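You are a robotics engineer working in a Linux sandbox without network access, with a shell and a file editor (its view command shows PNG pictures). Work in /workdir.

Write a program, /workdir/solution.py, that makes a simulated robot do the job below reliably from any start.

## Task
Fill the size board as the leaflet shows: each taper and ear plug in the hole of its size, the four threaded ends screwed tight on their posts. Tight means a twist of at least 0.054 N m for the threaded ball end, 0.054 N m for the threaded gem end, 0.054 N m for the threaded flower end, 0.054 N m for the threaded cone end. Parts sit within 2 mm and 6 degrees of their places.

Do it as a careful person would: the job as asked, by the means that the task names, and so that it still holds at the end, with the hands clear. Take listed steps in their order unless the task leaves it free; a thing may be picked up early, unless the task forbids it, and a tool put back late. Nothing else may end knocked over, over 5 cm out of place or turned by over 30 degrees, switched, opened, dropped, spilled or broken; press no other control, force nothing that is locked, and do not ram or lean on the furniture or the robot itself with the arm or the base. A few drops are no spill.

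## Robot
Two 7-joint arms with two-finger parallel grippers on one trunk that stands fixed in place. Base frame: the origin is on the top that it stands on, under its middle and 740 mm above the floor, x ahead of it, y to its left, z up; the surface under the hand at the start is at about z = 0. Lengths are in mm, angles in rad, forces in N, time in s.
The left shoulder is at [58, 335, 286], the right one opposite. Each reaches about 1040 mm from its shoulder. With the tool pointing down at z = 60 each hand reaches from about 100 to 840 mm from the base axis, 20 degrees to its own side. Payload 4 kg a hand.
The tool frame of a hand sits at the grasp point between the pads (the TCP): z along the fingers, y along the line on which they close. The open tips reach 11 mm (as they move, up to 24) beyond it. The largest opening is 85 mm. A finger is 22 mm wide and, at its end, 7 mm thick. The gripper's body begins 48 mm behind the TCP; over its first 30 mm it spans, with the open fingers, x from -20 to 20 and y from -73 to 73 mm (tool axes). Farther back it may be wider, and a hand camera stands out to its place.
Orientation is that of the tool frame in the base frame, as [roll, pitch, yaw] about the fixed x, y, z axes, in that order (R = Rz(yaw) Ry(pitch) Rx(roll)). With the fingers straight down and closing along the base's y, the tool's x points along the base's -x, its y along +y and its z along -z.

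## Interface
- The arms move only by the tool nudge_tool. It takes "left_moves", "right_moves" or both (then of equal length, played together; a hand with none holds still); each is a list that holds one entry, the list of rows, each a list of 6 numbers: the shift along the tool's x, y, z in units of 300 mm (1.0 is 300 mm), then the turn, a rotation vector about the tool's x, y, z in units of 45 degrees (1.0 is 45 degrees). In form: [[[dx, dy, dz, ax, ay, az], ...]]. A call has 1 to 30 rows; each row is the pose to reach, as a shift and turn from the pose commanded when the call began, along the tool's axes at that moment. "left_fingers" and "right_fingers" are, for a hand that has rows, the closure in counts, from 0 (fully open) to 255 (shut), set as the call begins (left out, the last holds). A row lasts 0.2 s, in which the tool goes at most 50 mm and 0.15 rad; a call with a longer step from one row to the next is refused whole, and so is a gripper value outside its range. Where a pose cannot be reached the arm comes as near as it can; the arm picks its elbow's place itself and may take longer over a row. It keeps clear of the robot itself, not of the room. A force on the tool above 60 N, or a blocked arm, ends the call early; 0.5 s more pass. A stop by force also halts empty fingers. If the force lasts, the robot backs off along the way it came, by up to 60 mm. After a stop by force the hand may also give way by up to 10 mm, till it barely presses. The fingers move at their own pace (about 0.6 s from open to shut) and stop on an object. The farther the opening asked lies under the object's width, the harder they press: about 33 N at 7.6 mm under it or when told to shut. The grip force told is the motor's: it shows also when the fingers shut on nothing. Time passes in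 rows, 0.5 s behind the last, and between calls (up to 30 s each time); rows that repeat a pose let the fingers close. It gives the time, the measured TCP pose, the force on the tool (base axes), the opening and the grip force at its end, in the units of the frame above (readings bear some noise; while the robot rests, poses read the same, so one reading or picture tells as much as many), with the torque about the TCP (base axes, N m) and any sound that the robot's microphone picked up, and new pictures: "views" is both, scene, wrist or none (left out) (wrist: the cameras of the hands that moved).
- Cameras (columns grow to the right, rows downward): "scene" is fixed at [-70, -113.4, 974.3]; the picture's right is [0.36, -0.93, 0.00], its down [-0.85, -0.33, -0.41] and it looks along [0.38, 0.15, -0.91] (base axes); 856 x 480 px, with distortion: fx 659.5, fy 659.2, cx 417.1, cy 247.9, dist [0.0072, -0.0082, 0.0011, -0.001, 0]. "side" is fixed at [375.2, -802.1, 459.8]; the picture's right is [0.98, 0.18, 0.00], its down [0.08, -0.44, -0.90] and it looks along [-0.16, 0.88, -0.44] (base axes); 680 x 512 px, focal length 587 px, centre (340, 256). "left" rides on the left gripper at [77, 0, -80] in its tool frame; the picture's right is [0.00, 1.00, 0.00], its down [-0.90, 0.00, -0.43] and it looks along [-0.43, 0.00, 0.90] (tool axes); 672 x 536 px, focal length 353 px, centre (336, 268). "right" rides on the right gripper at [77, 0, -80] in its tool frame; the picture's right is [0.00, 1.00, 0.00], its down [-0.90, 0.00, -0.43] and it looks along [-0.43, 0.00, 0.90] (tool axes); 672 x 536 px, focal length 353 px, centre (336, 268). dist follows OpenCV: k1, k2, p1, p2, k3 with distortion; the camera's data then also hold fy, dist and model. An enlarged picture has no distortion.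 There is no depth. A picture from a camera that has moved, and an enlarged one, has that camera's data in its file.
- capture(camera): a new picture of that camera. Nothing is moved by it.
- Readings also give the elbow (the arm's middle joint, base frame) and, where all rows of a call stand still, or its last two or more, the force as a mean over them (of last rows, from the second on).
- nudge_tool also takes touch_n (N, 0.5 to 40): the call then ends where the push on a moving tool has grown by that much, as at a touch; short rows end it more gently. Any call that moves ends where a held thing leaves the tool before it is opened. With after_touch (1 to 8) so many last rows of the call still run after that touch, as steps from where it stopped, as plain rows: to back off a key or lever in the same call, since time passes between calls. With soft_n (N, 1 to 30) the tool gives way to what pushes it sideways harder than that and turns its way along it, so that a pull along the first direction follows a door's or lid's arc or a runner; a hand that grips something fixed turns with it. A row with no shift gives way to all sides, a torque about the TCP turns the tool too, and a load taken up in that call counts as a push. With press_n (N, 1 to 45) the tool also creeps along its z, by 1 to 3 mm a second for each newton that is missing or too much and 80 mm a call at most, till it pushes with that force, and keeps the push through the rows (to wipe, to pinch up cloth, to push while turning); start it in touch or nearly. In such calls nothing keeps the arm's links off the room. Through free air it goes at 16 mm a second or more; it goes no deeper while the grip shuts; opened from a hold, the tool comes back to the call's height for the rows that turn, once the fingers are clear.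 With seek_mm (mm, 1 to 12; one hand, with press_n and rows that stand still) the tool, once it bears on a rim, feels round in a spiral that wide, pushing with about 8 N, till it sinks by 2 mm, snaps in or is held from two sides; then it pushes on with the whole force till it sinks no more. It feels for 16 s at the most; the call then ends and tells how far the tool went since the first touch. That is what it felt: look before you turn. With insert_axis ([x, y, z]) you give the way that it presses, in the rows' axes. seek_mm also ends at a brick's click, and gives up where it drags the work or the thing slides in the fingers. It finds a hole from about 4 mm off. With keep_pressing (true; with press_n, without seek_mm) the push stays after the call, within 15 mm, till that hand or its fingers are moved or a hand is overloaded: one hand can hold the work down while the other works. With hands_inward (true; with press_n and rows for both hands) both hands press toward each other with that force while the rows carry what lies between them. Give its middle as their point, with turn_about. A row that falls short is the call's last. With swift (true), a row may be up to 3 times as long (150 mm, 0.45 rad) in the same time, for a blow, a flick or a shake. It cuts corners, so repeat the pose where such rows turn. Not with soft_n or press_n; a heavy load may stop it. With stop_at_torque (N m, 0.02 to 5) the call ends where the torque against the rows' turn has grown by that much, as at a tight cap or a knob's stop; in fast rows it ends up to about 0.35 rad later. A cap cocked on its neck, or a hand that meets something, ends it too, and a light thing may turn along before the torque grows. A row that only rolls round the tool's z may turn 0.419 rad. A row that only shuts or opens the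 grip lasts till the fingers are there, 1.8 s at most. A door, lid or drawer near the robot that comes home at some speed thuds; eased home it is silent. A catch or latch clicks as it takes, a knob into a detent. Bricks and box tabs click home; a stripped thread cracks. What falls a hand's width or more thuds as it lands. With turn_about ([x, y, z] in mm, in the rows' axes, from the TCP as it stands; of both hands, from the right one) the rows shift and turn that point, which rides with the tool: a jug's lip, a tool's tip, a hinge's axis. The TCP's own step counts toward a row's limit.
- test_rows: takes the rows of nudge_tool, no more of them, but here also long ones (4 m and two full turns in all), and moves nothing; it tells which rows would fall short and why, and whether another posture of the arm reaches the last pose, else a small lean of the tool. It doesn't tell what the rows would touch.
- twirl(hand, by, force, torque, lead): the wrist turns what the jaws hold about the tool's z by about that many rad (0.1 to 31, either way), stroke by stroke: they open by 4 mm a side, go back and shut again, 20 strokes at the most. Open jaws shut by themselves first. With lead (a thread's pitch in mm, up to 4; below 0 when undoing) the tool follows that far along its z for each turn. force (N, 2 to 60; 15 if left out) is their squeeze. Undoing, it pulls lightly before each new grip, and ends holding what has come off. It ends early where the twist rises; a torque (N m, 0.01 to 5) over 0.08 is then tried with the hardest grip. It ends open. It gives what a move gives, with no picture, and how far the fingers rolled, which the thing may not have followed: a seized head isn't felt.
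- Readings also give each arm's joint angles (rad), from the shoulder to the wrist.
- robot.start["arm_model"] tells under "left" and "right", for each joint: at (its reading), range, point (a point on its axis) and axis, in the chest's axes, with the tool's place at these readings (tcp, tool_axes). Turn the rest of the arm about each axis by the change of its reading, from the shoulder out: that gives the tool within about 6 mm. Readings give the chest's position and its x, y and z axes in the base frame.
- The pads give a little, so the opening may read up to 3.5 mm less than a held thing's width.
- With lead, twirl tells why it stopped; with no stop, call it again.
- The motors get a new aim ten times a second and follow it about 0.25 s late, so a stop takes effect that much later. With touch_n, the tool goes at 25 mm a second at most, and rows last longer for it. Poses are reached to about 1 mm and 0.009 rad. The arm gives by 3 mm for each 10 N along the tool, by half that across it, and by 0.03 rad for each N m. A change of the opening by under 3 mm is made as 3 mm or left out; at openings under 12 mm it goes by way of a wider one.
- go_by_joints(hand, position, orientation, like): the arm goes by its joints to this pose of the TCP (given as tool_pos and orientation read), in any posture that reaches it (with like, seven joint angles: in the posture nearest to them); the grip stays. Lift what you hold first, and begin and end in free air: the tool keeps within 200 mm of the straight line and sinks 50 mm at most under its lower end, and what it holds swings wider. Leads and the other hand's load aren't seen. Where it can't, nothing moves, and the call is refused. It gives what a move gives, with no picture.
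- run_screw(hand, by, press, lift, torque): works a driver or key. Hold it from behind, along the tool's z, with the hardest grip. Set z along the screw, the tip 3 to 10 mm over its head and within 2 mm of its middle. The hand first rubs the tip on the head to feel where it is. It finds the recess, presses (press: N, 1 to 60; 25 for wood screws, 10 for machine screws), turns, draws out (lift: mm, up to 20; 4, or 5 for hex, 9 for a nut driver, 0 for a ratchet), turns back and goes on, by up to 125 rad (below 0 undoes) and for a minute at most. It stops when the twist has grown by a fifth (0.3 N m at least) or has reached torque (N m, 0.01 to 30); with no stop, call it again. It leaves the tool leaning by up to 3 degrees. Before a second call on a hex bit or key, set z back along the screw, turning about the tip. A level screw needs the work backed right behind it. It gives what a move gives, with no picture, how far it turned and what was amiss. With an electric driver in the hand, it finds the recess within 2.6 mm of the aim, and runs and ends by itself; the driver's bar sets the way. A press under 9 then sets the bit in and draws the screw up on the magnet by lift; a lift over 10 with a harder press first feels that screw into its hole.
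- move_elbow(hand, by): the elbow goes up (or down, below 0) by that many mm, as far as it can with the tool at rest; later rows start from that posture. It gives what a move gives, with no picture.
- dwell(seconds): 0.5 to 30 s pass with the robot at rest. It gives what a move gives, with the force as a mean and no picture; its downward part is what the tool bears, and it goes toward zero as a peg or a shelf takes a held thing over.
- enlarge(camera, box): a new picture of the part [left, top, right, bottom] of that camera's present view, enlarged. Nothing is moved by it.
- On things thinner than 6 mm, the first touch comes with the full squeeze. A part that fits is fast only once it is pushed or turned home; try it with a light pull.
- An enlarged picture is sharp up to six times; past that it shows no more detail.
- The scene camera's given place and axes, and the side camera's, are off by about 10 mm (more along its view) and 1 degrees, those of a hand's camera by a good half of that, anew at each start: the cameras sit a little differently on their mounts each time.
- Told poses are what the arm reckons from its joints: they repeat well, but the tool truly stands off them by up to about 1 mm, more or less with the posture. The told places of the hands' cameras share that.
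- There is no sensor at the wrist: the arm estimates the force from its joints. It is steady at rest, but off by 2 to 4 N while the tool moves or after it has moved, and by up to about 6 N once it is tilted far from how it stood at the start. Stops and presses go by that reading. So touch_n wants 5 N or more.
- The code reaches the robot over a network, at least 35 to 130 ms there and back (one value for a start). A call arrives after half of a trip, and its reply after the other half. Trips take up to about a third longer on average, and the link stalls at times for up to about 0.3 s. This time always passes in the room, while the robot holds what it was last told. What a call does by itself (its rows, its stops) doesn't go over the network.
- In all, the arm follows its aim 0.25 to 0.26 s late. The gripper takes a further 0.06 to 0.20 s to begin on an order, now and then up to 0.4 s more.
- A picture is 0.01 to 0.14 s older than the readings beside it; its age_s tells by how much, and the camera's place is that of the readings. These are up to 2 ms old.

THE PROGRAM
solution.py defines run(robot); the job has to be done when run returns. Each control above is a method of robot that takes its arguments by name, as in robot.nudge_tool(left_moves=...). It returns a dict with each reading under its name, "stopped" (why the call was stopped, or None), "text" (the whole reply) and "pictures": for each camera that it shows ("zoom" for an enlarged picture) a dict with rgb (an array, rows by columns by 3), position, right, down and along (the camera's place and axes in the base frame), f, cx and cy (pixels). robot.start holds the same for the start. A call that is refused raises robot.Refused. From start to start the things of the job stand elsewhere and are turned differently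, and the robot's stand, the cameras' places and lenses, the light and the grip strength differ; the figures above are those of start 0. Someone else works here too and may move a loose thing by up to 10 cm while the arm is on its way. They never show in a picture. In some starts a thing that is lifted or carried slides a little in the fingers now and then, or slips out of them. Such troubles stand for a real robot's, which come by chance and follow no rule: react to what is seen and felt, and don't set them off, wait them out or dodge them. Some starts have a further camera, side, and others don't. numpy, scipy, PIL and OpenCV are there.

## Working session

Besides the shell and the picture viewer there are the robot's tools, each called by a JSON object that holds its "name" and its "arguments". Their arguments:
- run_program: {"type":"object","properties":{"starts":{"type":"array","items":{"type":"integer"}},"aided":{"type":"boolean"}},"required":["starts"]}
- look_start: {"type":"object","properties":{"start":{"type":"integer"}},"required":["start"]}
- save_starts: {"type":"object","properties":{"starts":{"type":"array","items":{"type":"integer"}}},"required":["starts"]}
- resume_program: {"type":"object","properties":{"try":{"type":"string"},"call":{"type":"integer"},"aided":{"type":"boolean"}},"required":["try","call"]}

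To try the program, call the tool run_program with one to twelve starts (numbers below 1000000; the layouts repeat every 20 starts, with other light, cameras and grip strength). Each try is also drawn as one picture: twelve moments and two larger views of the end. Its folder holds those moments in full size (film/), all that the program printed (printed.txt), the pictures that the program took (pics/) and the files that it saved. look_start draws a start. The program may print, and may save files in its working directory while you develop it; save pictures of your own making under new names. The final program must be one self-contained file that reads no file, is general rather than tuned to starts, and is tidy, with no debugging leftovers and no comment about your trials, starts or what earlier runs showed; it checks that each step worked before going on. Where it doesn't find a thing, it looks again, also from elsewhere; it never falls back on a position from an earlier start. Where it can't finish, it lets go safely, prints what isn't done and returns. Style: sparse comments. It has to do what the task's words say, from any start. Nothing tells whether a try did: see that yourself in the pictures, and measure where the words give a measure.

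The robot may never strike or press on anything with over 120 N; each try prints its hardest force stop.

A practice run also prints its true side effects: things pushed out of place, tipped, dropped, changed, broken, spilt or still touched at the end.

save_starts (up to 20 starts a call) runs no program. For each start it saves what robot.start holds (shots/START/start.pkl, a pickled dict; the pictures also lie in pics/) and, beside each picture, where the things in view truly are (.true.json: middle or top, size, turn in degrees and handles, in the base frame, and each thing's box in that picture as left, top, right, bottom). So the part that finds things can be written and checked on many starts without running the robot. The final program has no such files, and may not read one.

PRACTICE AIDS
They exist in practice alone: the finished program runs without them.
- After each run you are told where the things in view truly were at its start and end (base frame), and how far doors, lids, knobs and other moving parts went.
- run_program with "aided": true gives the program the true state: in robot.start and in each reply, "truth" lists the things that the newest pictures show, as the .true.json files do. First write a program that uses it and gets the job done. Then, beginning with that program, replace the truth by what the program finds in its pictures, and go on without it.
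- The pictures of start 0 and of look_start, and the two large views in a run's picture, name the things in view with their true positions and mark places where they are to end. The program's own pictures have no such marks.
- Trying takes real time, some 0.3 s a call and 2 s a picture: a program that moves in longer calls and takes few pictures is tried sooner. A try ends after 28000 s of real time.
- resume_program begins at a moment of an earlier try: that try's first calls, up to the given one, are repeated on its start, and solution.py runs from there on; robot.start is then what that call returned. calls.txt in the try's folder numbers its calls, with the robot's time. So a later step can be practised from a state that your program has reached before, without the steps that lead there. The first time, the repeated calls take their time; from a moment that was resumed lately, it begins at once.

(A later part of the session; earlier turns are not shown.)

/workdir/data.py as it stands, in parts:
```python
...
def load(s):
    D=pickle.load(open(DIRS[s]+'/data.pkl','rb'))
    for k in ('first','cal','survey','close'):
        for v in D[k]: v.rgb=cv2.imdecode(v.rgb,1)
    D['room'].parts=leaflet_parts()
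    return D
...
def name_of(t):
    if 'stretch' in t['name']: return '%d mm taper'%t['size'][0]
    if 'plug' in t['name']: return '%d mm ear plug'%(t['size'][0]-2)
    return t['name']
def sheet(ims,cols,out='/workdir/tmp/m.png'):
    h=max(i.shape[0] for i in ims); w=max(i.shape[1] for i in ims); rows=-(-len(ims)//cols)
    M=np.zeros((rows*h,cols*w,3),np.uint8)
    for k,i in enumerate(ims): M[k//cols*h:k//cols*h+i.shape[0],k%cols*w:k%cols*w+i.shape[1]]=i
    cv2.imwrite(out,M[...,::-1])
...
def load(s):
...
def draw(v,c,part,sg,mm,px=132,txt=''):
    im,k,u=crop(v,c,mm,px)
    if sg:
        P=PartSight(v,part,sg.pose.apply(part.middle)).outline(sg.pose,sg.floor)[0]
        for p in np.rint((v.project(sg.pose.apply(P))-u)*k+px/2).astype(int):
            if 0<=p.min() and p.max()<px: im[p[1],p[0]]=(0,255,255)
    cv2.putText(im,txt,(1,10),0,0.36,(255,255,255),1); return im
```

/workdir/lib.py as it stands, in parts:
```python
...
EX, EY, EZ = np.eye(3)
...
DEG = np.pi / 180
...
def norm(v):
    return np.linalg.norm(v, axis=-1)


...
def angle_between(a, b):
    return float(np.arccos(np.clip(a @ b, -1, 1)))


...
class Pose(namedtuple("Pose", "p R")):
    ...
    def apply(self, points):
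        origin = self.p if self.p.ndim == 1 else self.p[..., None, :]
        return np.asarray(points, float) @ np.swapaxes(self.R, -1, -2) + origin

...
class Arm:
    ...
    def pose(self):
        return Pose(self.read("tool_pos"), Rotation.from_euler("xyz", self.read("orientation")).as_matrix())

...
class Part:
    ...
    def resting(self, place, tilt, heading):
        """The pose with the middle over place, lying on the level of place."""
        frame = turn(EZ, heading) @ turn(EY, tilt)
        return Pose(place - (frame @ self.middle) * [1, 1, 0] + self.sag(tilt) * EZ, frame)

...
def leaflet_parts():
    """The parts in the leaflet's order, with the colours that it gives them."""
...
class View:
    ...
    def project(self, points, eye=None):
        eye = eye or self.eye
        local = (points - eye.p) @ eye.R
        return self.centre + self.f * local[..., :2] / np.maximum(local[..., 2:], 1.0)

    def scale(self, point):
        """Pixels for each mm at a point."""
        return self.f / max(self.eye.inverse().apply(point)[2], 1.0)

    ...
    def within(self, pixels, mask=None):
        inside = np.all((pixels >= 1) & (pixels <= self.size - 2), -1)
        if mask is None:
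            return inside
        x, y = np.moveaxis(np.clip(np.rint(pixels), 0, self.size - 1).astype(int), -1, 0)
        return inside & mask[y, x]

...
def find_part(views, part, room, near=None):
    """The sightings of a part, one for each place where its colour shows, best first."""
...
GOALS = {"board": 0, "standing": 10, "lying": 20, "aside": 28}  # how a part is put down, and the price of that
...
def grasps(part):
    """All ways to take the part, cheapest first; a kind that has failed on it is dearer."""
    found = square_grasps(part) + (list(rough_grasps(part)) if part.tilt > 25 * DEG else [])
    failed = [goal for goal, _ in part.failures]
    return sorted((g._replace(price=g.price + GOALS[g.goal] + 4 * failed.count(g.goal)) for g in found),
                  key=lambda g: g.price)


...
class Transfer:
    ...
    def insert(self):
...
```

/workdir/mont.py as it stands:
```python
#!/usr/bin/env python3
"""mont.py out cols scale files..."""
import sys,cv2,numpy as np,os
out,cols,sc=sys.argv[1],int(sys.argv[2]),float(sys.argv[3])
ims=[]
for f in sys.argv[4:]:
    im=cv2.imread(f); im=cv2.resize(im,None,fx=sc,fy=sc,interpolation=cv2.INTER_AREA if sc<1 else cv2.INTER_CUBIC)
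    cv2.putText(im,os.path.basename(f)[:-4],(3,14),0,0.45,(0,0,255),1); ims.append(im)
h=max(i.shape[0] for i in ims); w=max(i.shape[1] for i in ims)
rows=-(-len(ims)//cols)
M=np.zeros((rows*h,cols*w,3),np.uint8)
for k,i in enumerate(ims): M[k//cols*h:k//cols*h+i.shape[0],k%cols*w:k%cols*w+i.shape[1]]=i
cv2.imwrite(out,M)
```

```bash
cd /workdir && cat > tmp/t_prof.py <<'E'
import sys; sys.path.insert(0,'/workdir')
from data import *
ims=[]
for s in (0,2,4,5):
    D=load(s)
    if s==0: print(D['truth'][3])
    for t in D['truth']:
        if 'stretch' in t['name'] and t['size'][0] in (12,16,20):
            c=np.array(t['centre'] if 'centre' in t else t['position'],float)
            part=[p for p in D['room'].parts if p.name==name_of(t)][0]
            v=max([v for v in D['close'] if v.within(v.project(c))], key=lambda v:v.scale(c)-norm(v.project(c)-v.centre)/50)
            f=find_part([v],part,D['room'],c)
            if not f: continue
            print(s,part.name,c,f[0].pose.apply(part.middle),f[0].score,f[0].pose.axis,v.scale(c))
            ims.append(draw(v,c,part,f[0],90,330,f'{s} {part.name}'))
    del D
sheet(ims,4,'/workdir/tmp/o.png')
E
python3 tmp/t_prof.py
```

```text
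{'name': 'stone ear plug', 'centre': [416.0, -243.0, 10.0], 'size': [16.0, 16.0, 20.0], 'yaw': 41.0, 'tilt': 0, 'foot_top_z': [0.0, 20.0]}
0 12 mm taper [259. 260.  37.] [259.92 260.9   36.5 ] 0.8427933325683893 [ 0. -0.  1.] 4.1260145781615885
0 16 mm taper [251. 216.  40.] [252.21 217.67  39.76] 0.8151471335613243 [-0.   -0.01  1.  ] 4.126567829599085
0 20 mm taper [306. 375.  39.] [306.47 375.92  39.  ] 0.6057261499082853 [ 0. -0.  1.] 4.127844612901508
2 12 mm taper [306. 239.  37.] [307.57 239.31  36.5 ] 0.8005551078840885 [ 0. -0.  1.] 4.136874124456854
2 16 mm taper [301. 195.  40.] [303.68 195.23  39.75] 0.7914160787353891 [-0.01 -0.    1.  ] 4.138121964475816
2 20 mm taper [204. 149.  39.] [177.29 137.38   9.95] 0.7454184036224014 [-0.92 -0.38  0.06] 4.136752266092128
4 12 mm taper [220. 150.  37.] [219.65 149.38  36.5 ] 0.8224560393964934 [0.   0.01 1.  ] 4.127958456244556
4 16 mm taper [228. 106.  40.] [226.93 104.81  39.76] 0.8117369139698497 [0.03 0.03 1.  ] 4.128656954517479
4 20 mm taper [190.   2.  39.] [189.71   2.33  39.  ] 0.5758386973546806 [0. 0. 1.] 4.128528645126246
5 12 mm taper [216. 345.  37.] [216.48 345.09  36.51] 0.8001693711537019 [-0.    0.01  1.  ] 4.135849074498075
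5 16 mm taper [243. 309.  40.] [243.24 309.9   39.75] 0.8090319943342347 [-0. -0.  1.] 3.9282949383196146
5 20 mm taper [386. 303.  39.] [386.44 303.44  39.01] 0.5982370354366998 [-0.  0.  1.] 4.135389912657284
```

View /workdir/tmp/o.png

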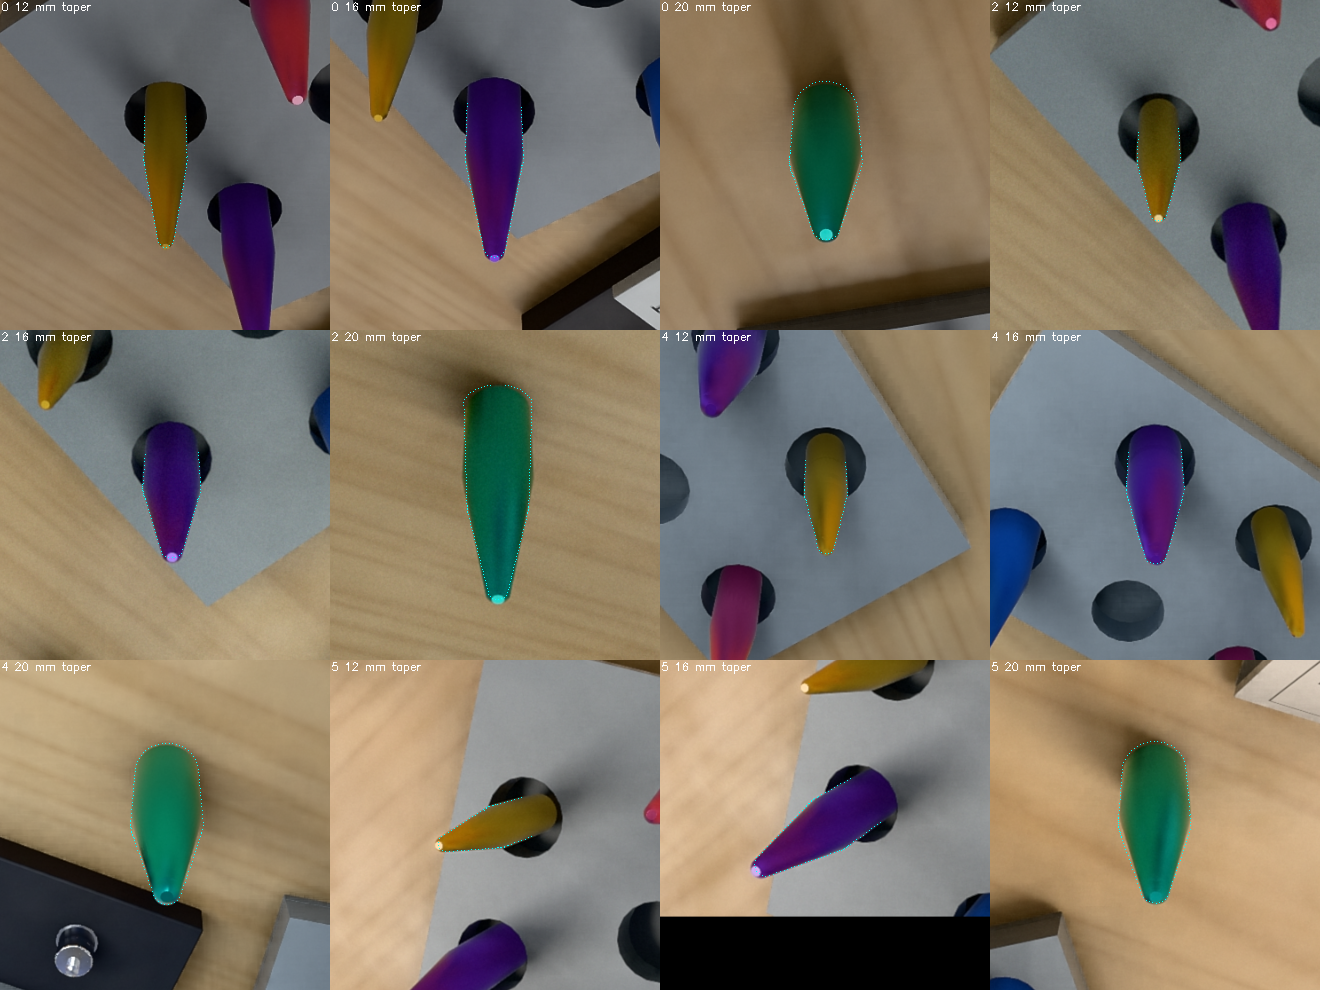

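```bash
cd /workdir && for d in runs/014_start* runs/015_start*; do echo == $d; f=$d/trace.txt; [ -f $f ] || f=$d/printed.txt; awk '/^PART/{p=($0~/cone/)} p' $f | grep -E "seen|plan|SETB|DROP" | cut -c1-100 | head -12; done
```

```text
== runs/014_start0
  seen 0.82 [367.2  23.4   5.6] 114 0
SETBACK no grasp gets at the threaded cone end
  seen 0.81 [367.3  23.3   5.6] 114 0
SETBACK no grasp gets at the threaded cone end
  seen 0.81 [367.5  23.3   5.6] 114 0
SETBACK no grasp gets at the threaded cone end
  seen 0.81 [367.5  23.3   5.6] 114 0
SETBACK no grasp gets at the threaded cone end
  seen 0.8 [367.5  23.2   5.6] 114 0
SETBACK no grasp gets at the threaded cone end
  seen 0.8 [367.5  23.4   5.6] 114 0
SETBACK no grasp gets at the threaded cone end
== runs/014_start1
  seen 0.77 [ 360.1 -464.8    5.6] 114 0
  plan right lying angle 114 pitch 89 open 28 cost 202.6 [ 460. -483.   58.]
  seen 0.73 [ 460.8 -494.1    5.7] 114 0
  plan right lying angle 89 pitch 89 open 28 cost 201.4 [ 489. -480.   57.]
  seen 0.7 [ 500.  -479.1    7.2] 89 0
  plan right lying angle 89 pitch 89 open 28 cost 201.1 [ 491. -479.   57.]
  seen 0.78 [ 494.5 -471.2    7.1] 90 0
  plan right lying angle 90 pitch 89 open 28 cost 201.2 [ 488. -479.   57.]
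  seen 0.74 [ 499.3 -485.3    7.2] 89 0
  plan right lying angle 89 pitch 89 open 28 cost 201.2 [ 489. -482.   57.]
  seen 0.8 [ 495.8 -471.8    7.1] 89 0
  plan right lying angle 89 pitch 89 open 28 cost 201.2 [ 488. -479.   57.]
== runs/014_start2
  seen 0.74 [411.6  88.8   5.6] 115 0
  plan left lying angle 95 pitch 89 open 28 cost 203.1 [490. 331.  57.]
  seen 0.8 [497.5 317.7   5.6] 114 0
  plan left lying angle 119 pitch 89 open 28 cost 202.7 [460. 386.  58.]
  seen 0.73 [460.5 401.3   7.2] 89 0
  plan left standing angle 74 pitch 20 open 28 cost 108.1 [430. 376.  54.]
  seen 0.92 [431.4 388.2  10.8] 0 0
  plan left board angle 0 pitch 0 open 28 cost 2.2 [ 249. -106.  126.]
== runs/014_start3
  seen 0.63 [ 190.8 -377.9    5.7] 114 0
  plan left lying angle 94 pitch 89 open 28 cost 205.2 [ 101. -150.   57.]
  seen 0.78 [  91.6 -156.     7.2] 89 0
  plan left standing angle 39 pitch 20 open 28 cost 107.8 [ 110. -150.   58.]
SETBACK the left arm found no way
  seen 0.78 [  91.5 -156.1    7.2] 89 0
  plan left standing angle 39 pitch 20 open 28 cost 107.9 [ 110. -150.   58.]
SETBACK the left arm found no way
  seen 0.77 [  91.4 -156.1    7.2] 89 0
  plan left standing angle 39 pitch 20 open 28 cost 107.8 [ 110. -150.   58.]
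SETBACK the left arm found no way
  seen 0.78 [  91.3 -156.2    7.2] 89 0
== runs/015_start4
  seen 0.8 [ 318.5 -472.7    5.6] 115 0
  plan right lying angle 90 pitch 89 open 28 cost 23.6 [ 430. -480.   57.]
  seen 0.8 [ 431.3 -489.9    7.2] 89 0
  plan right standing angle 34 pitch 20 open 28 cost 17.1 [ 434. -487.   58.]
  seen 0.93 [ 430.8 -481.5   10.8] 0 0
  plan right board angle 0 pitch 0 open 28 cost 3.2 [ 249. -156.  126.]
SETBACK the threaded cone end doesn't sit right
SETBACK it isn't found
SETBACK it was elsewhere
SETBACK it isn't found
SETBACK it was elsewhere
  seen 0.59 [ 249.3 -155.2   36.8] 0 14.0
== runs/015_start5
  seen 0.71 [ 254.  -112.3   16.2] 89 9
  plan left standing angle 54 pitch 20 open 28 cost 20.0 [ 142. -120.   58.]
  seen 0.94 [ 131.8 -119.8   10.8] 0 0
  plan left board angle 0 pitch 0 open 28 cost 3.4 [250.  -5. 126.]
== runs/015_start6
  seen 0.68 [ 105.9 -494.9   10.8] 0 0
  plan right standing angle 25 pitch 0 open 28 cost 16.4 [ 131. -118.   59.]
  seen 0.82 [ 132.3 -116.4    5.6] 115 0
  plan right lying angle 95 pitch 89 open 28 cost 25.3 [370.  59.  57.]
  seen 0.75 [376.9  68.3   7.2] 89 0
  plan left standing angle 39 pitch 20 open 28 cost 17.6 [430. 260.  58.]
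  seen 0.92 [430.8 268.7  10.8] 0 0
  plan left board angle 0 pitch 0 open 28 cost 2.3 [ 249. -203.  126.]
== runs/015_start7
  seen 0.64 [ 110.  -191.8    5.7] 114 0
  plan left lying angle 119 pitch 89 open 28 cost 28.0 [ 400. -206.   58.]
SETBACK the fingers didn't get hold of the threaded cone end
  seen 0.85 [ 109.2 -190.4    7.2] 89 0
  plan right standing angle 39 pitch 20 open 28 cost 20.1 [ 400. -200.   58.]
SETBACK stopped in row 2 (right hand): the held thing left the tool; the commanded pose is now the m
  seen 0.78 [ 125.7 -202.4    7.2] 89 0
  plan left standing angle 69 pitch 20 open 28 cost 28.7 [ 424. -259.   56.]
  seen 0.94 [ 428.9 -268.3   10.8] 0 0
  plan right board angle 0 pitch 0 open 28 cost 2.1 [199.  -2. 126.]
DROP threaded cone end [ 417. -253.  110.]
SETBACK dropped for practice
```

```bash
cd /workdir && cat > tmp/t_g.py <<'E'
import sys; sys.path.insert(0,'/workdir')
from lib import *
np.set_printoptions(precision=1,suppress=True,linewidth=170)
for p in leaflet_parts():
    if p.family=='taper' and '12' not in p.name and '20' not in p.name: continue
    if p.family=='plug' and '12' not in p.name and '20' not in p.name: continue
    for t in p.rests[1:]:
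        p.pose=p.resting(np.zeros(3),t,0); p.floor=0
        G=grasps(p)
        for goal in ('standing','lying'):
            g=[x for x in G if x.goal==goal]
            print(p.name,round(t/DEG),goal,len(g),[(round(x.price-GOALS[goal],1),round(angle_between(-x.hold.axis,EZ)/DEG),round(x.pitch/DEG)) for x in g[:4]])
E
python3 tmp/t_g.py | sed 's/np.float64//g'
```

```text
12 mm taper 90 standing 16 [((3.1), 55, 6), ((3.2), 35, 0), ((3.3), 35, 0), ((3.3), 55, 6)]
12 mm taper 90 lying 89 [((0.1), 90, 90), ((0.1), 90, 90), ((0.1), 90, 90), ((0.1), 90, 90)]
20 mm taper 90 standing 18 [((1.8), 55, 8), ((1.8), 45, 8), ((1.8), 55, 8), ((1.8), 45, 8)]
20 mm taper 90 lying 97 [((-0.1), 90, 90), ((-0.1), 90, 90), ((-0.1), 90, 90), ((-0.1), 90, 90)]
12 mm ear plug 86 standing 19 [((2.0), 51, 17), ((2.2), 46, 11), ((2.2), 56, 17), ((2.2), 41, 6)]
12 mm ear plug 86 lying 59 [((-0.1), 86, 86), ((-0.1), 86, 86), ((-0.0), 86, 86), ((-0.0), 86, 86)]
12 mm ear plug 180 standing 0 []
12 mm ear plug 180 lying 8 [((3.5), 135, 86), ((3.5), 135, -86), ((3.6), 140, 86), ((3.6), 140, -86)]
20 mm ear plug 86 standing 45 [((1.4), 51, 13), ((1.5), 51, 13), ((1.6), 46, 7), ((1.6), 56, 20)]
20 mm ear plug 86 lying 109 [((-0.2), 86, 86), ((-0.2), 86, 86), ((-0.1), 86, 86), ((-0.1), 86, 86)]
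20 mm ear plug 180 standing 0 []
20 mm ear plug 180 lying 26 [((2.3), 140, 86), ((2.3), 140, -86), ((2.3), 135, 86), ((2.3), 135, -86)]
threaded ball end 88 standing 26 [((1.9), 48, 13), ((2.0), 58, 20), ((2.0), 53, 20), ((2.2), 43, 7)]
threaded ball end 88 lying 74 [((-0.1), 88, 88), ((-0.1), 88, 88), ((-0.1), 88, 88), ((-0.0), 83, 88)]
threaded gem end 86 standing 23 [((2.1), 46, 20), ((2.3), 51, 20), ((2.4), 41, 13), ((2.5), 36, 13)]
threaded gem end 86 lying 95 [((-0.1), 86, 86), ((-0.1), 86, 86), ((-0.1), 86, 86), ((-0.1), 86, 86)]
threaded gem end 125 standing 0 []
threaded gem end 125 lying 38 [((0.3), 90, 86), ((0.5), 125, 86), ((0.7), 120, 86), ((0.8), 85, 86)]
threaded gem end 180 standing 0 []
threaded gem end 180 lying 8 [((3.6), 140, -86), ((3.6), 140, 86), ((4.2), 135, 86), ((4.2), 135, -86)]
threaded flower end 74 standing 52 [((1.2), 39, 13), ((1.2), 44, 13), ((1.4), 49, 20), ((1.4), 54, 20)]
threaded flower end 74 lying 107 [((-0.2), 74, 74), ((-0.1), 74, 74), ((-0.1), 74, 74), ((-0.1), 74, 74)]
threaded flower end 162 standing 0 []
threaded flower end 162 lying 3 [((3.8), 127, 74), ((4.6), 122, 74), ((4.9), 117, 74)]
threaded cone end 89 standing 10 [((3.3), 39, 20), ((3.3), 34, 20), ((4.0), 44, 20), ((4.1), 49, 20)]
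threaded cone end 89 lying 100 [((-0.1), 89, 89), ((-0.1), 89, 89), ((-0.1), 89, 89), ((-0.1), 89, 89)]
threaded cone end 114 standing 0 []
threaded cone end 114 lying 77 [((0.2), 89, 89), ((0.2), 89, 89), ((0.2), 94, 89), ((0.2), 84, 89)]
```

```bash
cd /workdir && awk '/^PART/{p=($0~/cone/)} p' runs/015_start7/trace.txt | sed -n 28,90p | cut -c1-110; grep -n "PART threaded cone" runs/015_start7/log.txt | sed -n 6,9p
```

```text
DROP threaded cone end [ 417. -253.  110.]
SETBACK dropped for practice
PART threaded cone end 5742
SETBACK it was elsewhere
PART threaded cone end 5931
  seen 0.75 [ 408.4 -272.4    5.7] 114 0
  plan right lying angle 104 pitch 89 open 28 cost 25.4 [ 430. -333.   58.]
  near 0.86 [ 0.  -0.4 -0. ]
  grip 13.9 14.1 [ 0.2 -0.3 -0.3]
  held [0.62, 0.61] [ 0.1 -0.  -0.6] [-0.   2.2 -0. ] w 13.9
  held [0.58, 0.6] [ 0.  -0.6 -0.2] [ 0.1  0.6 -0.1] w 13.9
  down [-0.5  0.2  0.7] [1.4 0.9 3.2]
PART threaded cone end 5984
  seen 0.83 [ 431.5 -345.     5.7] 114 0
  plan right lying angle 89 pitch 89 open 28 cost 24.8 [ 430. -271.   57.]
  near 0.87 [-0.3 -0.9 -0. ]
  grip 13.9 14.1 [-0.4 -0.1 -0.2]
  held [0.7, 0.72] [-0.2 -0.1  0.9] [0.  5.4 0. ] w 13.9
  held [0.71, 0.71] [-0.3  0.1  0.4] [ 0.   0.2 -0.1] w 13.9
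  down [ 0.4  0.2 -0.6] [0.6 0.4 2.5]
PART threaded cone end 6032
  seen 0.67 [ 426.  -259.     5.7] 113 0
  plan right lying angle 93 pitch 89 open 28 cost 24.9 [ 400. -210.   57.]
  near 0.85 [ 0.3 -0.1 -0. ]
  grip 13.9 14.1 [ 0.5 -0.  -0.2]
  held [0.68, 0.67] [-0.  -0.1  1.4] [-0.  -8.2  0.1] w 13.9
  held [0.68, 0.68] [-0.4 -0.   0.9] [ 0.  -2.5 -0. ] w 13.9
  down [ 0.6 -0.3 -0.4] [-0.5  0.1  1.7]
PART threaded cone end 6082
  seen 0.78 [ 388.2 -201.4    5.6] 115 0
  plan right lying angle 95 pitch 89 open 28 cost 25.3 [ 400. -301.   57.]
  near 0.9 [-0.1 -0.1 -0. ]
  grip 13.9 14.1 [-0.2  0.3 -0.5]
  held [0.57, 0.57] [-0.2 -0.1 -0.7] [0.  2.6 0. ] w 13.9
  held [0.59, 0.58] [ 0.2  0.1 -0.3] [0.  0.9 0. ] w 13.9
  down [0.4 0.2 0.7] [0.7 1.3 0.9]
PART threaded cone end 6135
  seen 0.81 [ 393.2 -286.4    5.6] 114 0
  plan right lying angle 94 pitch 89 open 28 cost 24.9 [ 401. -210.   57.]
  near 0.87 [-0.3 -0.2 -0. ]
  grip 13.9 14.1 [-0.   0.3 -0.4]
  held [0.57, 0.58] [-0.3 -0.  -0.6] [-0.   2.7  0.1] w 13.9
  held [0.59, 0.59] [-0.2 -0.   0.2] [-0.   0.6 -0.1] w 13.9
  down [-0.1  0.   0.5] [0.7 0.9 1.9]
PART threaded cone end 6180
  seen 0.79 [ 387.7 -202.9    5.6] 115 0
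  plan right lying angle 95 pitch 89 open 28 cost 25.2 [ 400. -301.   57.]
  near 0.9 [-0.3 -0.2 -0. ]
  grip 13.9 14.1 [-0.5  0.1 -0.4]
  held [0.57, 0.57] [ 0.1 -0.1 -0.8] [ 0.   2.8 -0. ] w 13.9
  held [0.6, 0.6] [-0.  0. -0.] [0.  0.6 0. ] w 13.9
  down [ 0.6 -0.3  0.8] [1.3 0.8 1.6]
PART threaded cone end 6229
  seen 0.82 [ 392.9 -287.4    5.6] 114 0
  plan right lying angle 94 pitch 89 open 28 cost 24.9 [ 401. -210.   57.]
  near 0.87 [-0.3 -0.2 -0. ]
  grip 13.9 14.1 [-0.4 -0.   0.1]
  held [0.6, 0.59] [-1.1 -0.2 -0.2] [0.1 0.7 0. ] w 13.9
  held [0.62, 0.63] [-0.3  0.1  0.4] [-0.   0.1 -0.1] w 13.9
  down [ 0.4  0.1 -1. ] [-0.3 -0.3  3. ]
PART threaded cone end 6275
  seen 0.78 [ 389.4 -202.7    5.6] 115 0
  plan right lying angle 95 pitch 89 open 28 cost 25.2 [ 400. -301.   57.]
2572:PART threaded cone end 5931
2604:PART threaded cone end 5984
2636:PART threaded cone end 6032
2671:PART threaded cone end 6082
```

```bash
cd /workdir && awk '/^PART/{p=($0~/12 mm taper/)} p' runs/015_start6/trace.txt | grep -E "seen|plan|SETB|DROP" | cut -c1-100 | head -8; grep -n -m3 "no grasp gets at the 12" runs/015_start6/log.txt; ls runs/015_start6/pics | grep png | sed -n '60,75p' | tr '\n' ' '; cat runs/015_start6/calls.txt | head -5; cat shots/6/pics/000_scene.true.json 2>/dev/null | python3 -c "
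import json,sys
d=json.load(sys.stdin)
for t in (d if isinstance(d,list) else d.get('things',[])):
    if 'leaflet' in t['name'] or 'board' in t['name']: print(t)
"
```

```text
  seen 0.94 [250.9 157.4  36.5] 0 16
  plan left board angle 0 pitch 0 open 26 cost 2.8 [356. -46. 145.]
DROP 12 mm taper [353. -55. 110.]
SETBACK dropped for practice
SETBACK it was elsewhere
  seen 0.76 [458.4 -72.    5.9] 90 0.0
SETBACK no grasp gets at the 12 mm taper
  seen 0.79 [458.8 -72.    5.9] 90 0.0
160:SETBACK no grasp gets at the 12 mm taper
167:SETBACK no grasp gets at the 12 mm taper
174:SETBACK no grasp gets at the 12 mm taper
1159_left.png 1160_zoom.png 1164_zoom.png 1168_zoom.png 116_zoom.png 1173_zoom.png 1177_zoom.png 1181_zoom.png 1186_zoom.png 1189_zoom.png 1192_zoom.png 1195_zoom.png 1199_zoom.png 1202_zoom.png 1207_zoom.png 1210_zoom.png 1 2.4 s go_by_joints
2 4.5 s go_by_joints
3 5.5 s dwell
4 5.6 s capture
5 5.7 s capture
```

```bash
cd /workdir && sed -n 150,160p runs/015_start6/log.txt | cut -c1-150; grep -E " (45[0-9]|46[0-9]|47[0-9]|48[0-9]|49[0-9]|50[0-9])\.[0-9] s (enl|capt)" runs/015_start6/calls.txt; ls shots/6 shots/6/pics
```

```text
576.9 go_by_joints right {} [312.4, -237.6, 355.8] [3.091, -0.087, -1.946] F [0.7, 1.5, -2.0] w 85.0 
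579.9 go_by_joints right {} [309.4, -500.5, 400.4] [3.138, 0.0, 3.142] F [0.5, 1.4, -3.5] w 85.0 
582.3 go_by_joints left {} [462.6, 205.8, 272.1] [3.065, 0.208, -3.053] F [0.0, -0.1, 0.8] w 20.7 
584.8 go_by_joints left {} [420.2, -56.1, 119.5] [-3.142, 0.352, 2.751] F [1.4, -0.1, 0.1] w 20.7 
585.9 dwell left {'seconds': 0.5} [420.3, -56.0, 119.5] [-3.142, 0.352, 2.751] F [1.4, -0.2, 0.1] w 20.7 
588.4 go_by_joints left {} [464.7, 212.7, 273.7] [3.049, 0.22, -3.046] F [0.5, -2.2, -1.1] w 20.7 
590.8 go_by_joints left {} [309.7, 350.2, 399.7] [-3.14, 0.002, -2.704] F [1.0, -0.8, -1.1] w 20.7 
599.1 go_by_joints right {} [439.0, -75.5, 138.7] [-3.138, -0.173, -0.002] F [-2.0, -1.5, -1.4] w 85.0 
600.2 dwell right {'seconds': 0.5} [439.0, -75.5, 138.7] [-3.136, -0.173, -0.002] F [-2.3, -1.4, -1.4] w 85.0 
  seen 0.76 [458.4 -72.    5.9] 90 0.0
SETBACK no grasp gets at the 12 mm taper
153 452.9 s enlarge
156 463.9 s enlarge
161 473.6 s enlarge
165 480.3 s enlarge
168 493.9 s enlarge
171 505.1 s enlarge
shots/6:
pics
start.pkl

shots/6/pics:
000_left.json
000_left.png
000_left.true.json
000_right.json
000_right.png
000_right.true.json
000_scene.json
000_scene.png
000_scene.true.json
000_side.json
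000_side.png
000_side.true.json
```

```bash
cd /workdir && grep -E " (58[0-9]|60[0-1])\.[0-9] s (enl|capt)" runs/015_start6/calls.txt; n=$(grep -E " (58[0-9]|60[0-1])\.[0-9] s (enl|capt)" runs/015_start6/calls.txt | awk '{printf "runs/015_start6/pics/%03d_zoom.png ", $1}'); python3 mont.py tmp/o.png 2 0.8 $n shots/6/pics/000_side.png shots/6/pics/000_scene.png; python3 -c "
import json
d=json.load(open('shots/6/pics/000_scene.true.json'))
for t in (d if isinstance(d,list) else d.get('things',[])):
    if 'leaflet' in t['name'] or 'board' in t['name']: print(t)
"
```

```text
190 586.0 s enlarge
195 600.2 s enlarge[ WARN:0@0.010] global loadsave.cpp:275 findDecoder imread_('runs/015_start6/pics/190_zoom.png'): can't open/read file: check file path/integrity
Traceback (most recent call last):
  File "/workdir/mont.py", line 7, in <module>
    im=cv2.imread(f); im=cv2.resize(im,None,fx=sc,fy=sc,interpolation=cv2.INTER_AREA if sc<1 else cv2.INTER_CUBIC)
                         ~~~~~~~~~~^^^^^^^^^^^^^^^^^^^^^^^^^^^^^^^^^^^^^^^^^^^^^^^^^^^^^^^^^^^^^^^^^^^^^^^^^^^^^^^
cv2.error: OpenCV(4.12.0) /io/opencv/modules/imgproc/src/resize.cpp:4208: error: (-215:Assertion failed) !ssize.empty() in function 'resize'
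```

View /workdir/tmp/o.png

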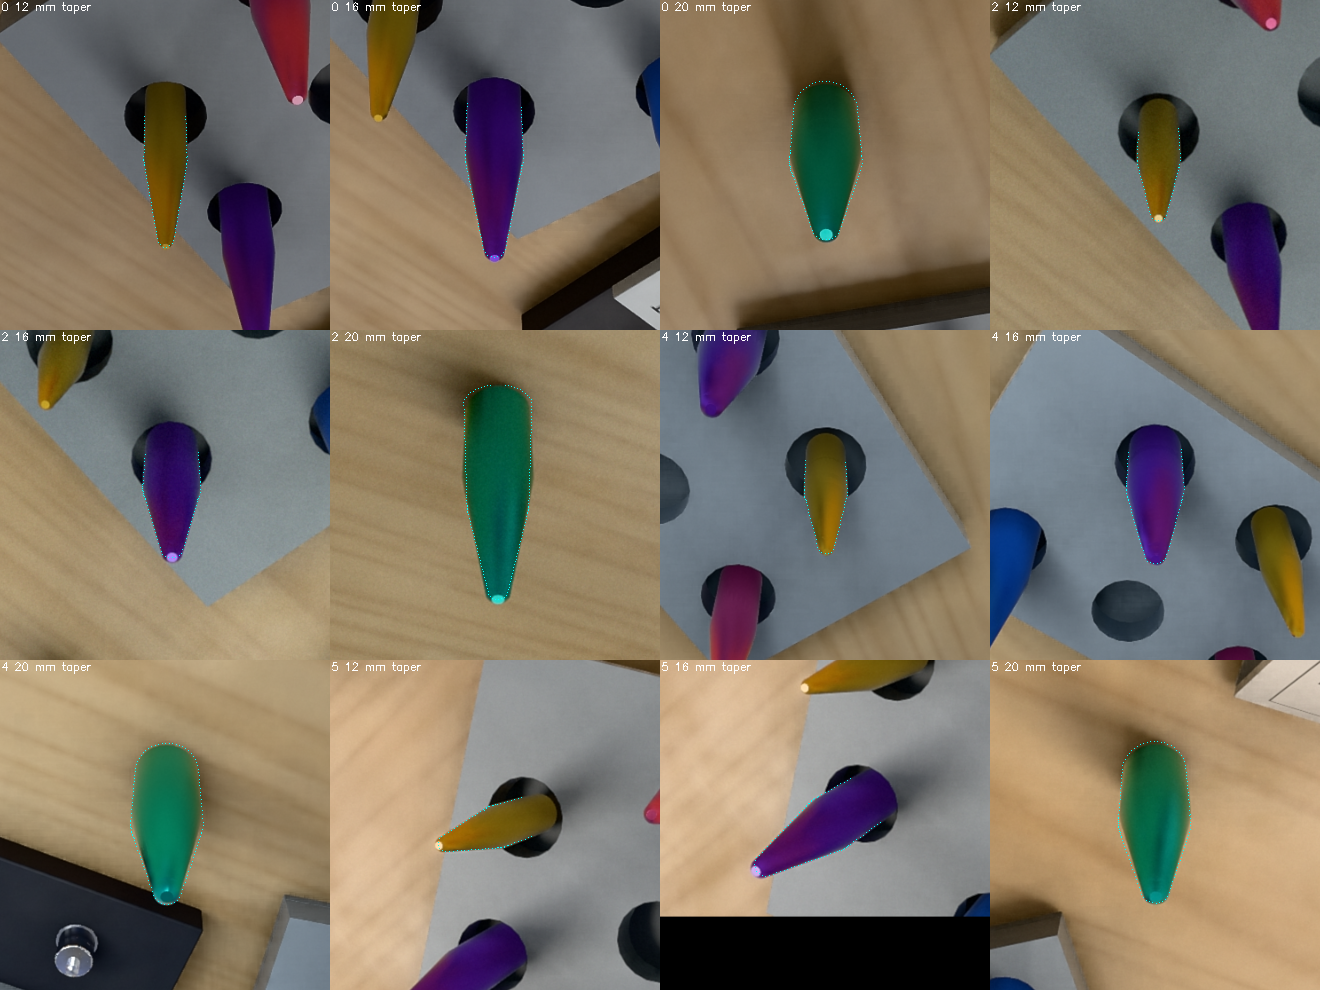

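```bash
cd /workdir && ls runs/015_start6/pics | grep -E "^(18|19)[0-9]_.*png" | tr '\n' ' '; python3 mont.py tmp/o.png 2 0.8 $(ls runs/015_start6/pics/1[89][0-9]_zoom.png | tail -2) shots/6/pics/000_side.png shots/6/pics/000_scene.png
```

```text
182_zoom.png 185_zoom.png 189_zoom.png 194_zoom.png 198_zoom.png 
```

View /workdir/tmp/o.png

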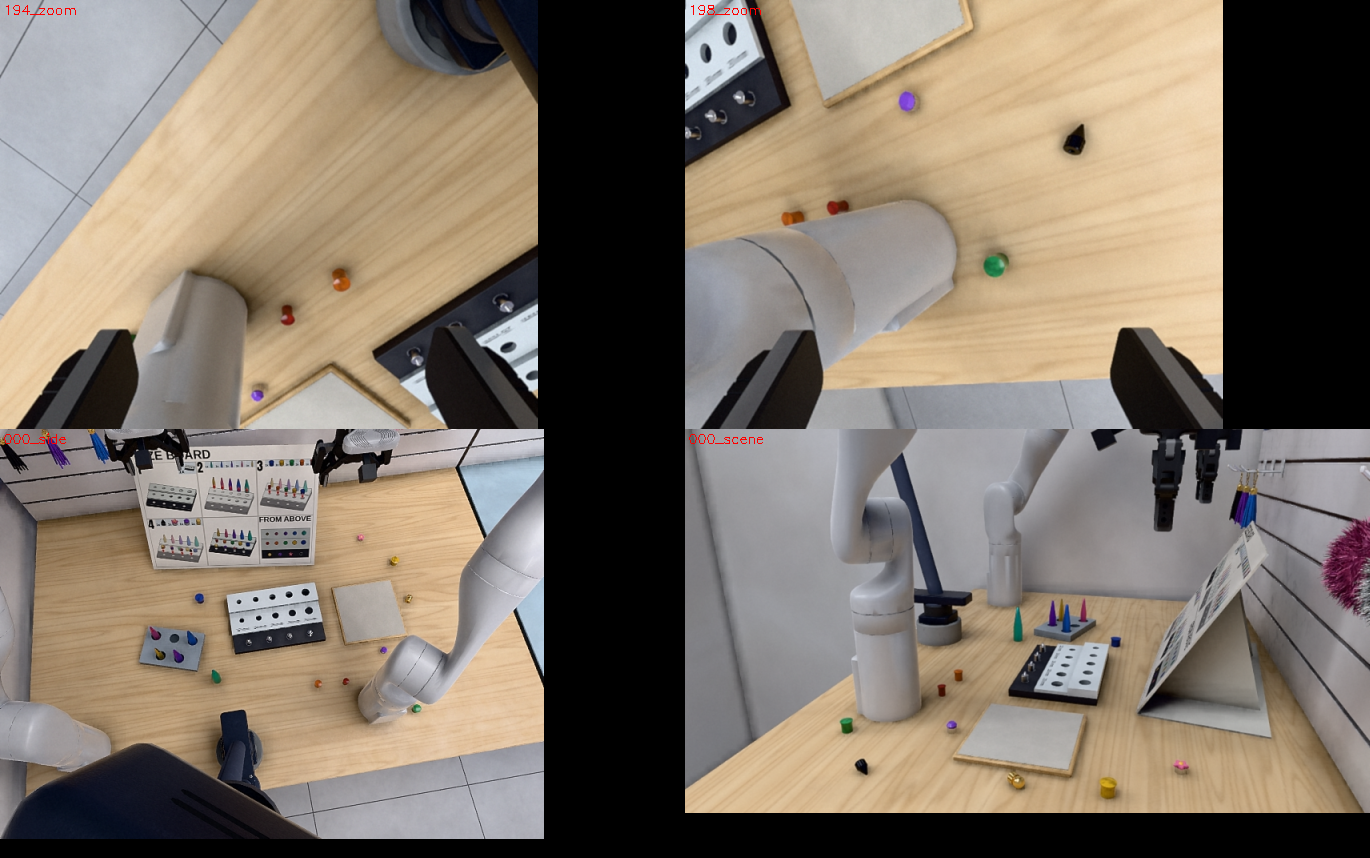

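```bash
cd /workdir && python3 - <<'E'
import json,glob,numpy as np
fs=sorted(glob.glob('runs/015_start6/pics/*.json'),key=lambda f:int(f.split('/')[-1].split('_')[0]))
out=[]
for f in fs:
    d=json.load(open(f)); p=np.array(d['position']); 
    if abs(np.linalg.norm(p-[458,-72,6])-220)<3: out.append(f.replace('.json','.png'))
print(out[:4])
import os; os.system('python3 mont.py tmp/o.png 2 0.8 '+' '.join(out[:2]))
E
```

```text
['runs/015_start6/pics/314_right.png', 'runs/015_start6/pics/315_zoom.png', 'runs/015_start6/pics/589_left.png', 'runs/015_start6/pics/590_zoom.png']
```

View /workdir/tmp/o.png

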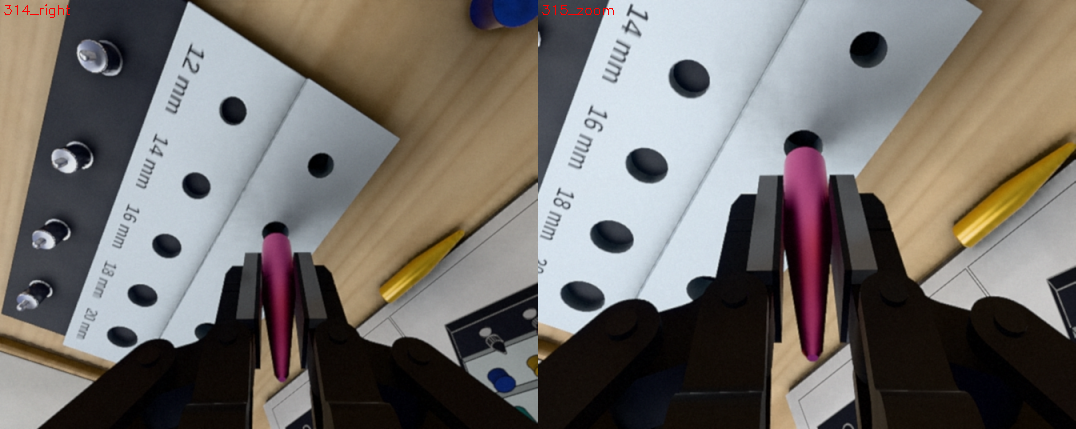

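```bash
cd /workdir && cat tmp/sim.py
```

```text
import sys,os; sys.path.insert(0,'/workdir')
os.environ['OMP_NUM_THREADS']='1'; os.environ['OPENBLAS_NUM_THREADS']='1'
from data import *
import lib
class Fake:
    class Refused(Exception): pass
def setq(sc,arm,q):
    r=sc.rig.reading; t=arm.chain.forward(q)[0]; h=arm.hand
    r[h+'_joint angles']=q; r[h+'_tool_pos']=t.p; r[h+'_orientation']=Rotation.from_matrix(t.R).as_euler('xyz')
def scene(s):
    f=f'/workdir/tmp/room_{s}.pkl'
    if not os.path.exists(f):
        D=load(s); room=D['room']; take_stock(D['survey'],room.parts,room); room.ground=0
        room.right=MAP_Y[room.table.any(1)][0]
        pickle.dump((room,[(p.pose,p.floor) for p in room.parts]),open(f,'wb'))
    room,poses=pickle.load(open(f,'rb')); room.parts=leaflet_parts()
    for p,(a,b) in zip(room.parts,poses): p.pose,p.floor=a,b
    rb=Fake(); rb.start=pickle.load(open(f'/workdir/shots/{s}/start.pkl','rb')); sc=Scout(rb); sc.room=room
    for arm in sc.arms: arm.home=sc.standby(arm,500,0.3,310)
    for arm in sc.arms: setq(sc,arm,arm.home.q)
    return sc
def travel(sc,move):
    arm=move.arm; setq(sc,arm.other,arm.other.home.q); solids=sc.room.solids()+arm.own_solids()
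    for a in range(4):
        st=arm.route(move.q,solids,TALLEST if a<2 else 0,a)
        if st:
            z=max(arm.chain.forward(np.linspace(u,v,8))[0].p[:,2].max() for u,v in zip([arm.q]+st,st)); setq(sc,arm,move.q); return a,z
    raise Setback('no way')
def solve(sc,part):
    room=sc.room; out=[]
    for k in range(8):
        try:
            t=time.time()
            moves=[sc.gaze(a,part.centre,220,38) for a in sc.arms]; m=min(moves,key=lambda m:m.cost-side_of(m.arm)*part.centre[1]/100)
            if np.isfinite(m.cost): setq(sc,m.arm,m.q)
            plan=Planner(room,sc.arms,part).plan(); arm,g=plan.pick.arm,plan.grasp
            tag=f'{arm.hand[0]}:{g.goal}({plan.cost-GOALS[g.goal]:.0f})'
            part.failures.append((g.goal,plan.pick.pose.R))
            sc.rig.reading[arm.hand+'_gripper_width']=plan.opening
            out.append(tag); a1,_=travel(sc,plan.pick)
            goal=plan.pick.pose.shifted(g.back*plan.pick.pose.axis); held=goal.inverse()@part.pose
            up=goal.shifted((max(part.floor-part.pose.p[2],0)+4)*EZ-30*goal.axis); setq(sc,arm,arm.chain.follow(arm.q,up)[0])
            sp=part.spheres(); arm.load=np.c_[held.apply(sp[:,:3]),sp[:,3]+2]; old=part.pose; part.pose=None
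            sc.rig.reading[arm.hand+'_gripper_width']=g.width
            try: a2,z=travel(sc,plan.put)
            except Setback: part.pose=old; raise Setback('no way loaded')
            finally: arm.load=arm.load[:0]
            out[-1]+=('' if a1+a2==0 else f'[try{a1}{a2}]')+(f'[z{z:.0f}]' if z>260 else '')+(f'[{time.time()-t:.0f}s]' if time.time()-t>15 else '')
            part.failures.clear()
            if g.goal=='board': part.done=True; part.pose=room.seat(part); return out,True
            pl=plan.put.pose.shifted(-30*EZ)@g.hold.inverse()
            tilt=0 if g.goal=='standing' else abs(g.pitch)
            if g.goal=='aside': tilt=part.rests[1:][np.abs(part.rests[1:]-tilt).argmin()]
            part.pose,part.floor=part.resting(pl.apply(part.middle)*[1,1,0],tilt,np.arctan2(pl.axis[1],pl.axis[0])),0
        except Setback as e:
            out.append('!'+str(e)[:14])
            if 'no grasp' in str(e): break
    return out,False
def scatter(sc,part,rng):
    room=sc.room; solids=room.solids(part)[1:]+MAST+[a.chain.column for a in sc.arms]
    while 1:
        c=np.r_[room.board.p[:2]+rng.normal(0,1,2)*[110,170],0]; h=rng.uniform(0,6.28); tilt=rng.choice(part.rests,p=None if part.family!='taper' else [.1,.9])
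        roll=rng.uniform(0,200) if rng.random()<.6 and .3<tilt<2 else 0; best=None
        for d in np.arange(0,roll+.1,.5):
            pl=c+d*turn(EZ,h)[:,1]; fl=float(room.floor(pl)); pl[2]=fl
            pose=part.resting(pl,tilt,h)
            if part.family=='taper' and tilt: pose,fl=room.settle(part,pl,h)
            if best and fl>best[1]: break
            if clearance(solids,pose.apply(part.cloud[::3]),0,5).min()<-.3 or not room.on_table(pl): break
            best=(pose,fl)
        if best: part.pose,part.floor=best; return
if __name__=='__main__':
  mode=sys.argv[1]
  if mode=='start':
    for s in map(int,sys.argv[2:]):
        sc=scene(s)
        for part in sc.room.parts:
            if part.pose is None: print(s,part.name,'none'); continue
            c,t=part.centre.round(),round(part.tilt/DEG); out,ok=solve(sc,part)
            if not ok or len(out)>2+(t>100) or '[' in ''.join(out) or '!' in ''.join(out): print(s,part.name,c,t,' '.join(out),ok,flush=True)
  else:
    n=bad=0
    for seed in range(int(sys.argv[2]),int(sys.argv[3])):
        rng=np.random.default_rng(seed); s=rng.choice(sorted(DIRS)); sc=scene(s); k=rng.integers(14); part=sc.room.parts[k]
        for p in sc.room.parts[:k]: p.done=True; p.pose=sc.room.seat(p)
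        scatter(sc,part,rng); c,t=part.centre.round(),round(part.tilt/DEG); b=sc.room.board.inverse().apply(c).round(); hd=round(np.degrees(np.arctan2(*part.pose.axis[1::-1])))
        out,ok=solve(sc,part); n+=1; bad+=not ok
        if not ok or len(out)>4 or 'try' in ''.join(out) or '[z' in ''.join(out) or '!' in ''.join(out): print(seed,'L',s,part.name,c,'b',b[:2],t,hd,' '.join(out),ok,flush=True)
    print('n',n,'bad',bad)
```

```bash
cd /workdir && python3 - <<'E'
import json,glob,numpy as np,cv2,os
out=[]
for d in ('runs/015_start4','runs/015_start5','runs/015_start6','runs/014_start2'):
    fs=sorted(glob.glob(d+'/pics/*.png'),key=lambda f:int(f.split('/')[-1].split('_')[0]))
    out.append(fs[-1])
print(out)
os.system('python3 mont.py tmp/o.png 2 0.9 '+' '.join(out))
E
```

```text
['runs/015_start4/pics/2246_zoom.png', 'runs/015_start5/pics/2137_zoom.png', 'runs/015_start6/pics/2380_zoom.png', 'runs/014_start2/pics/912_zoom.png']
```

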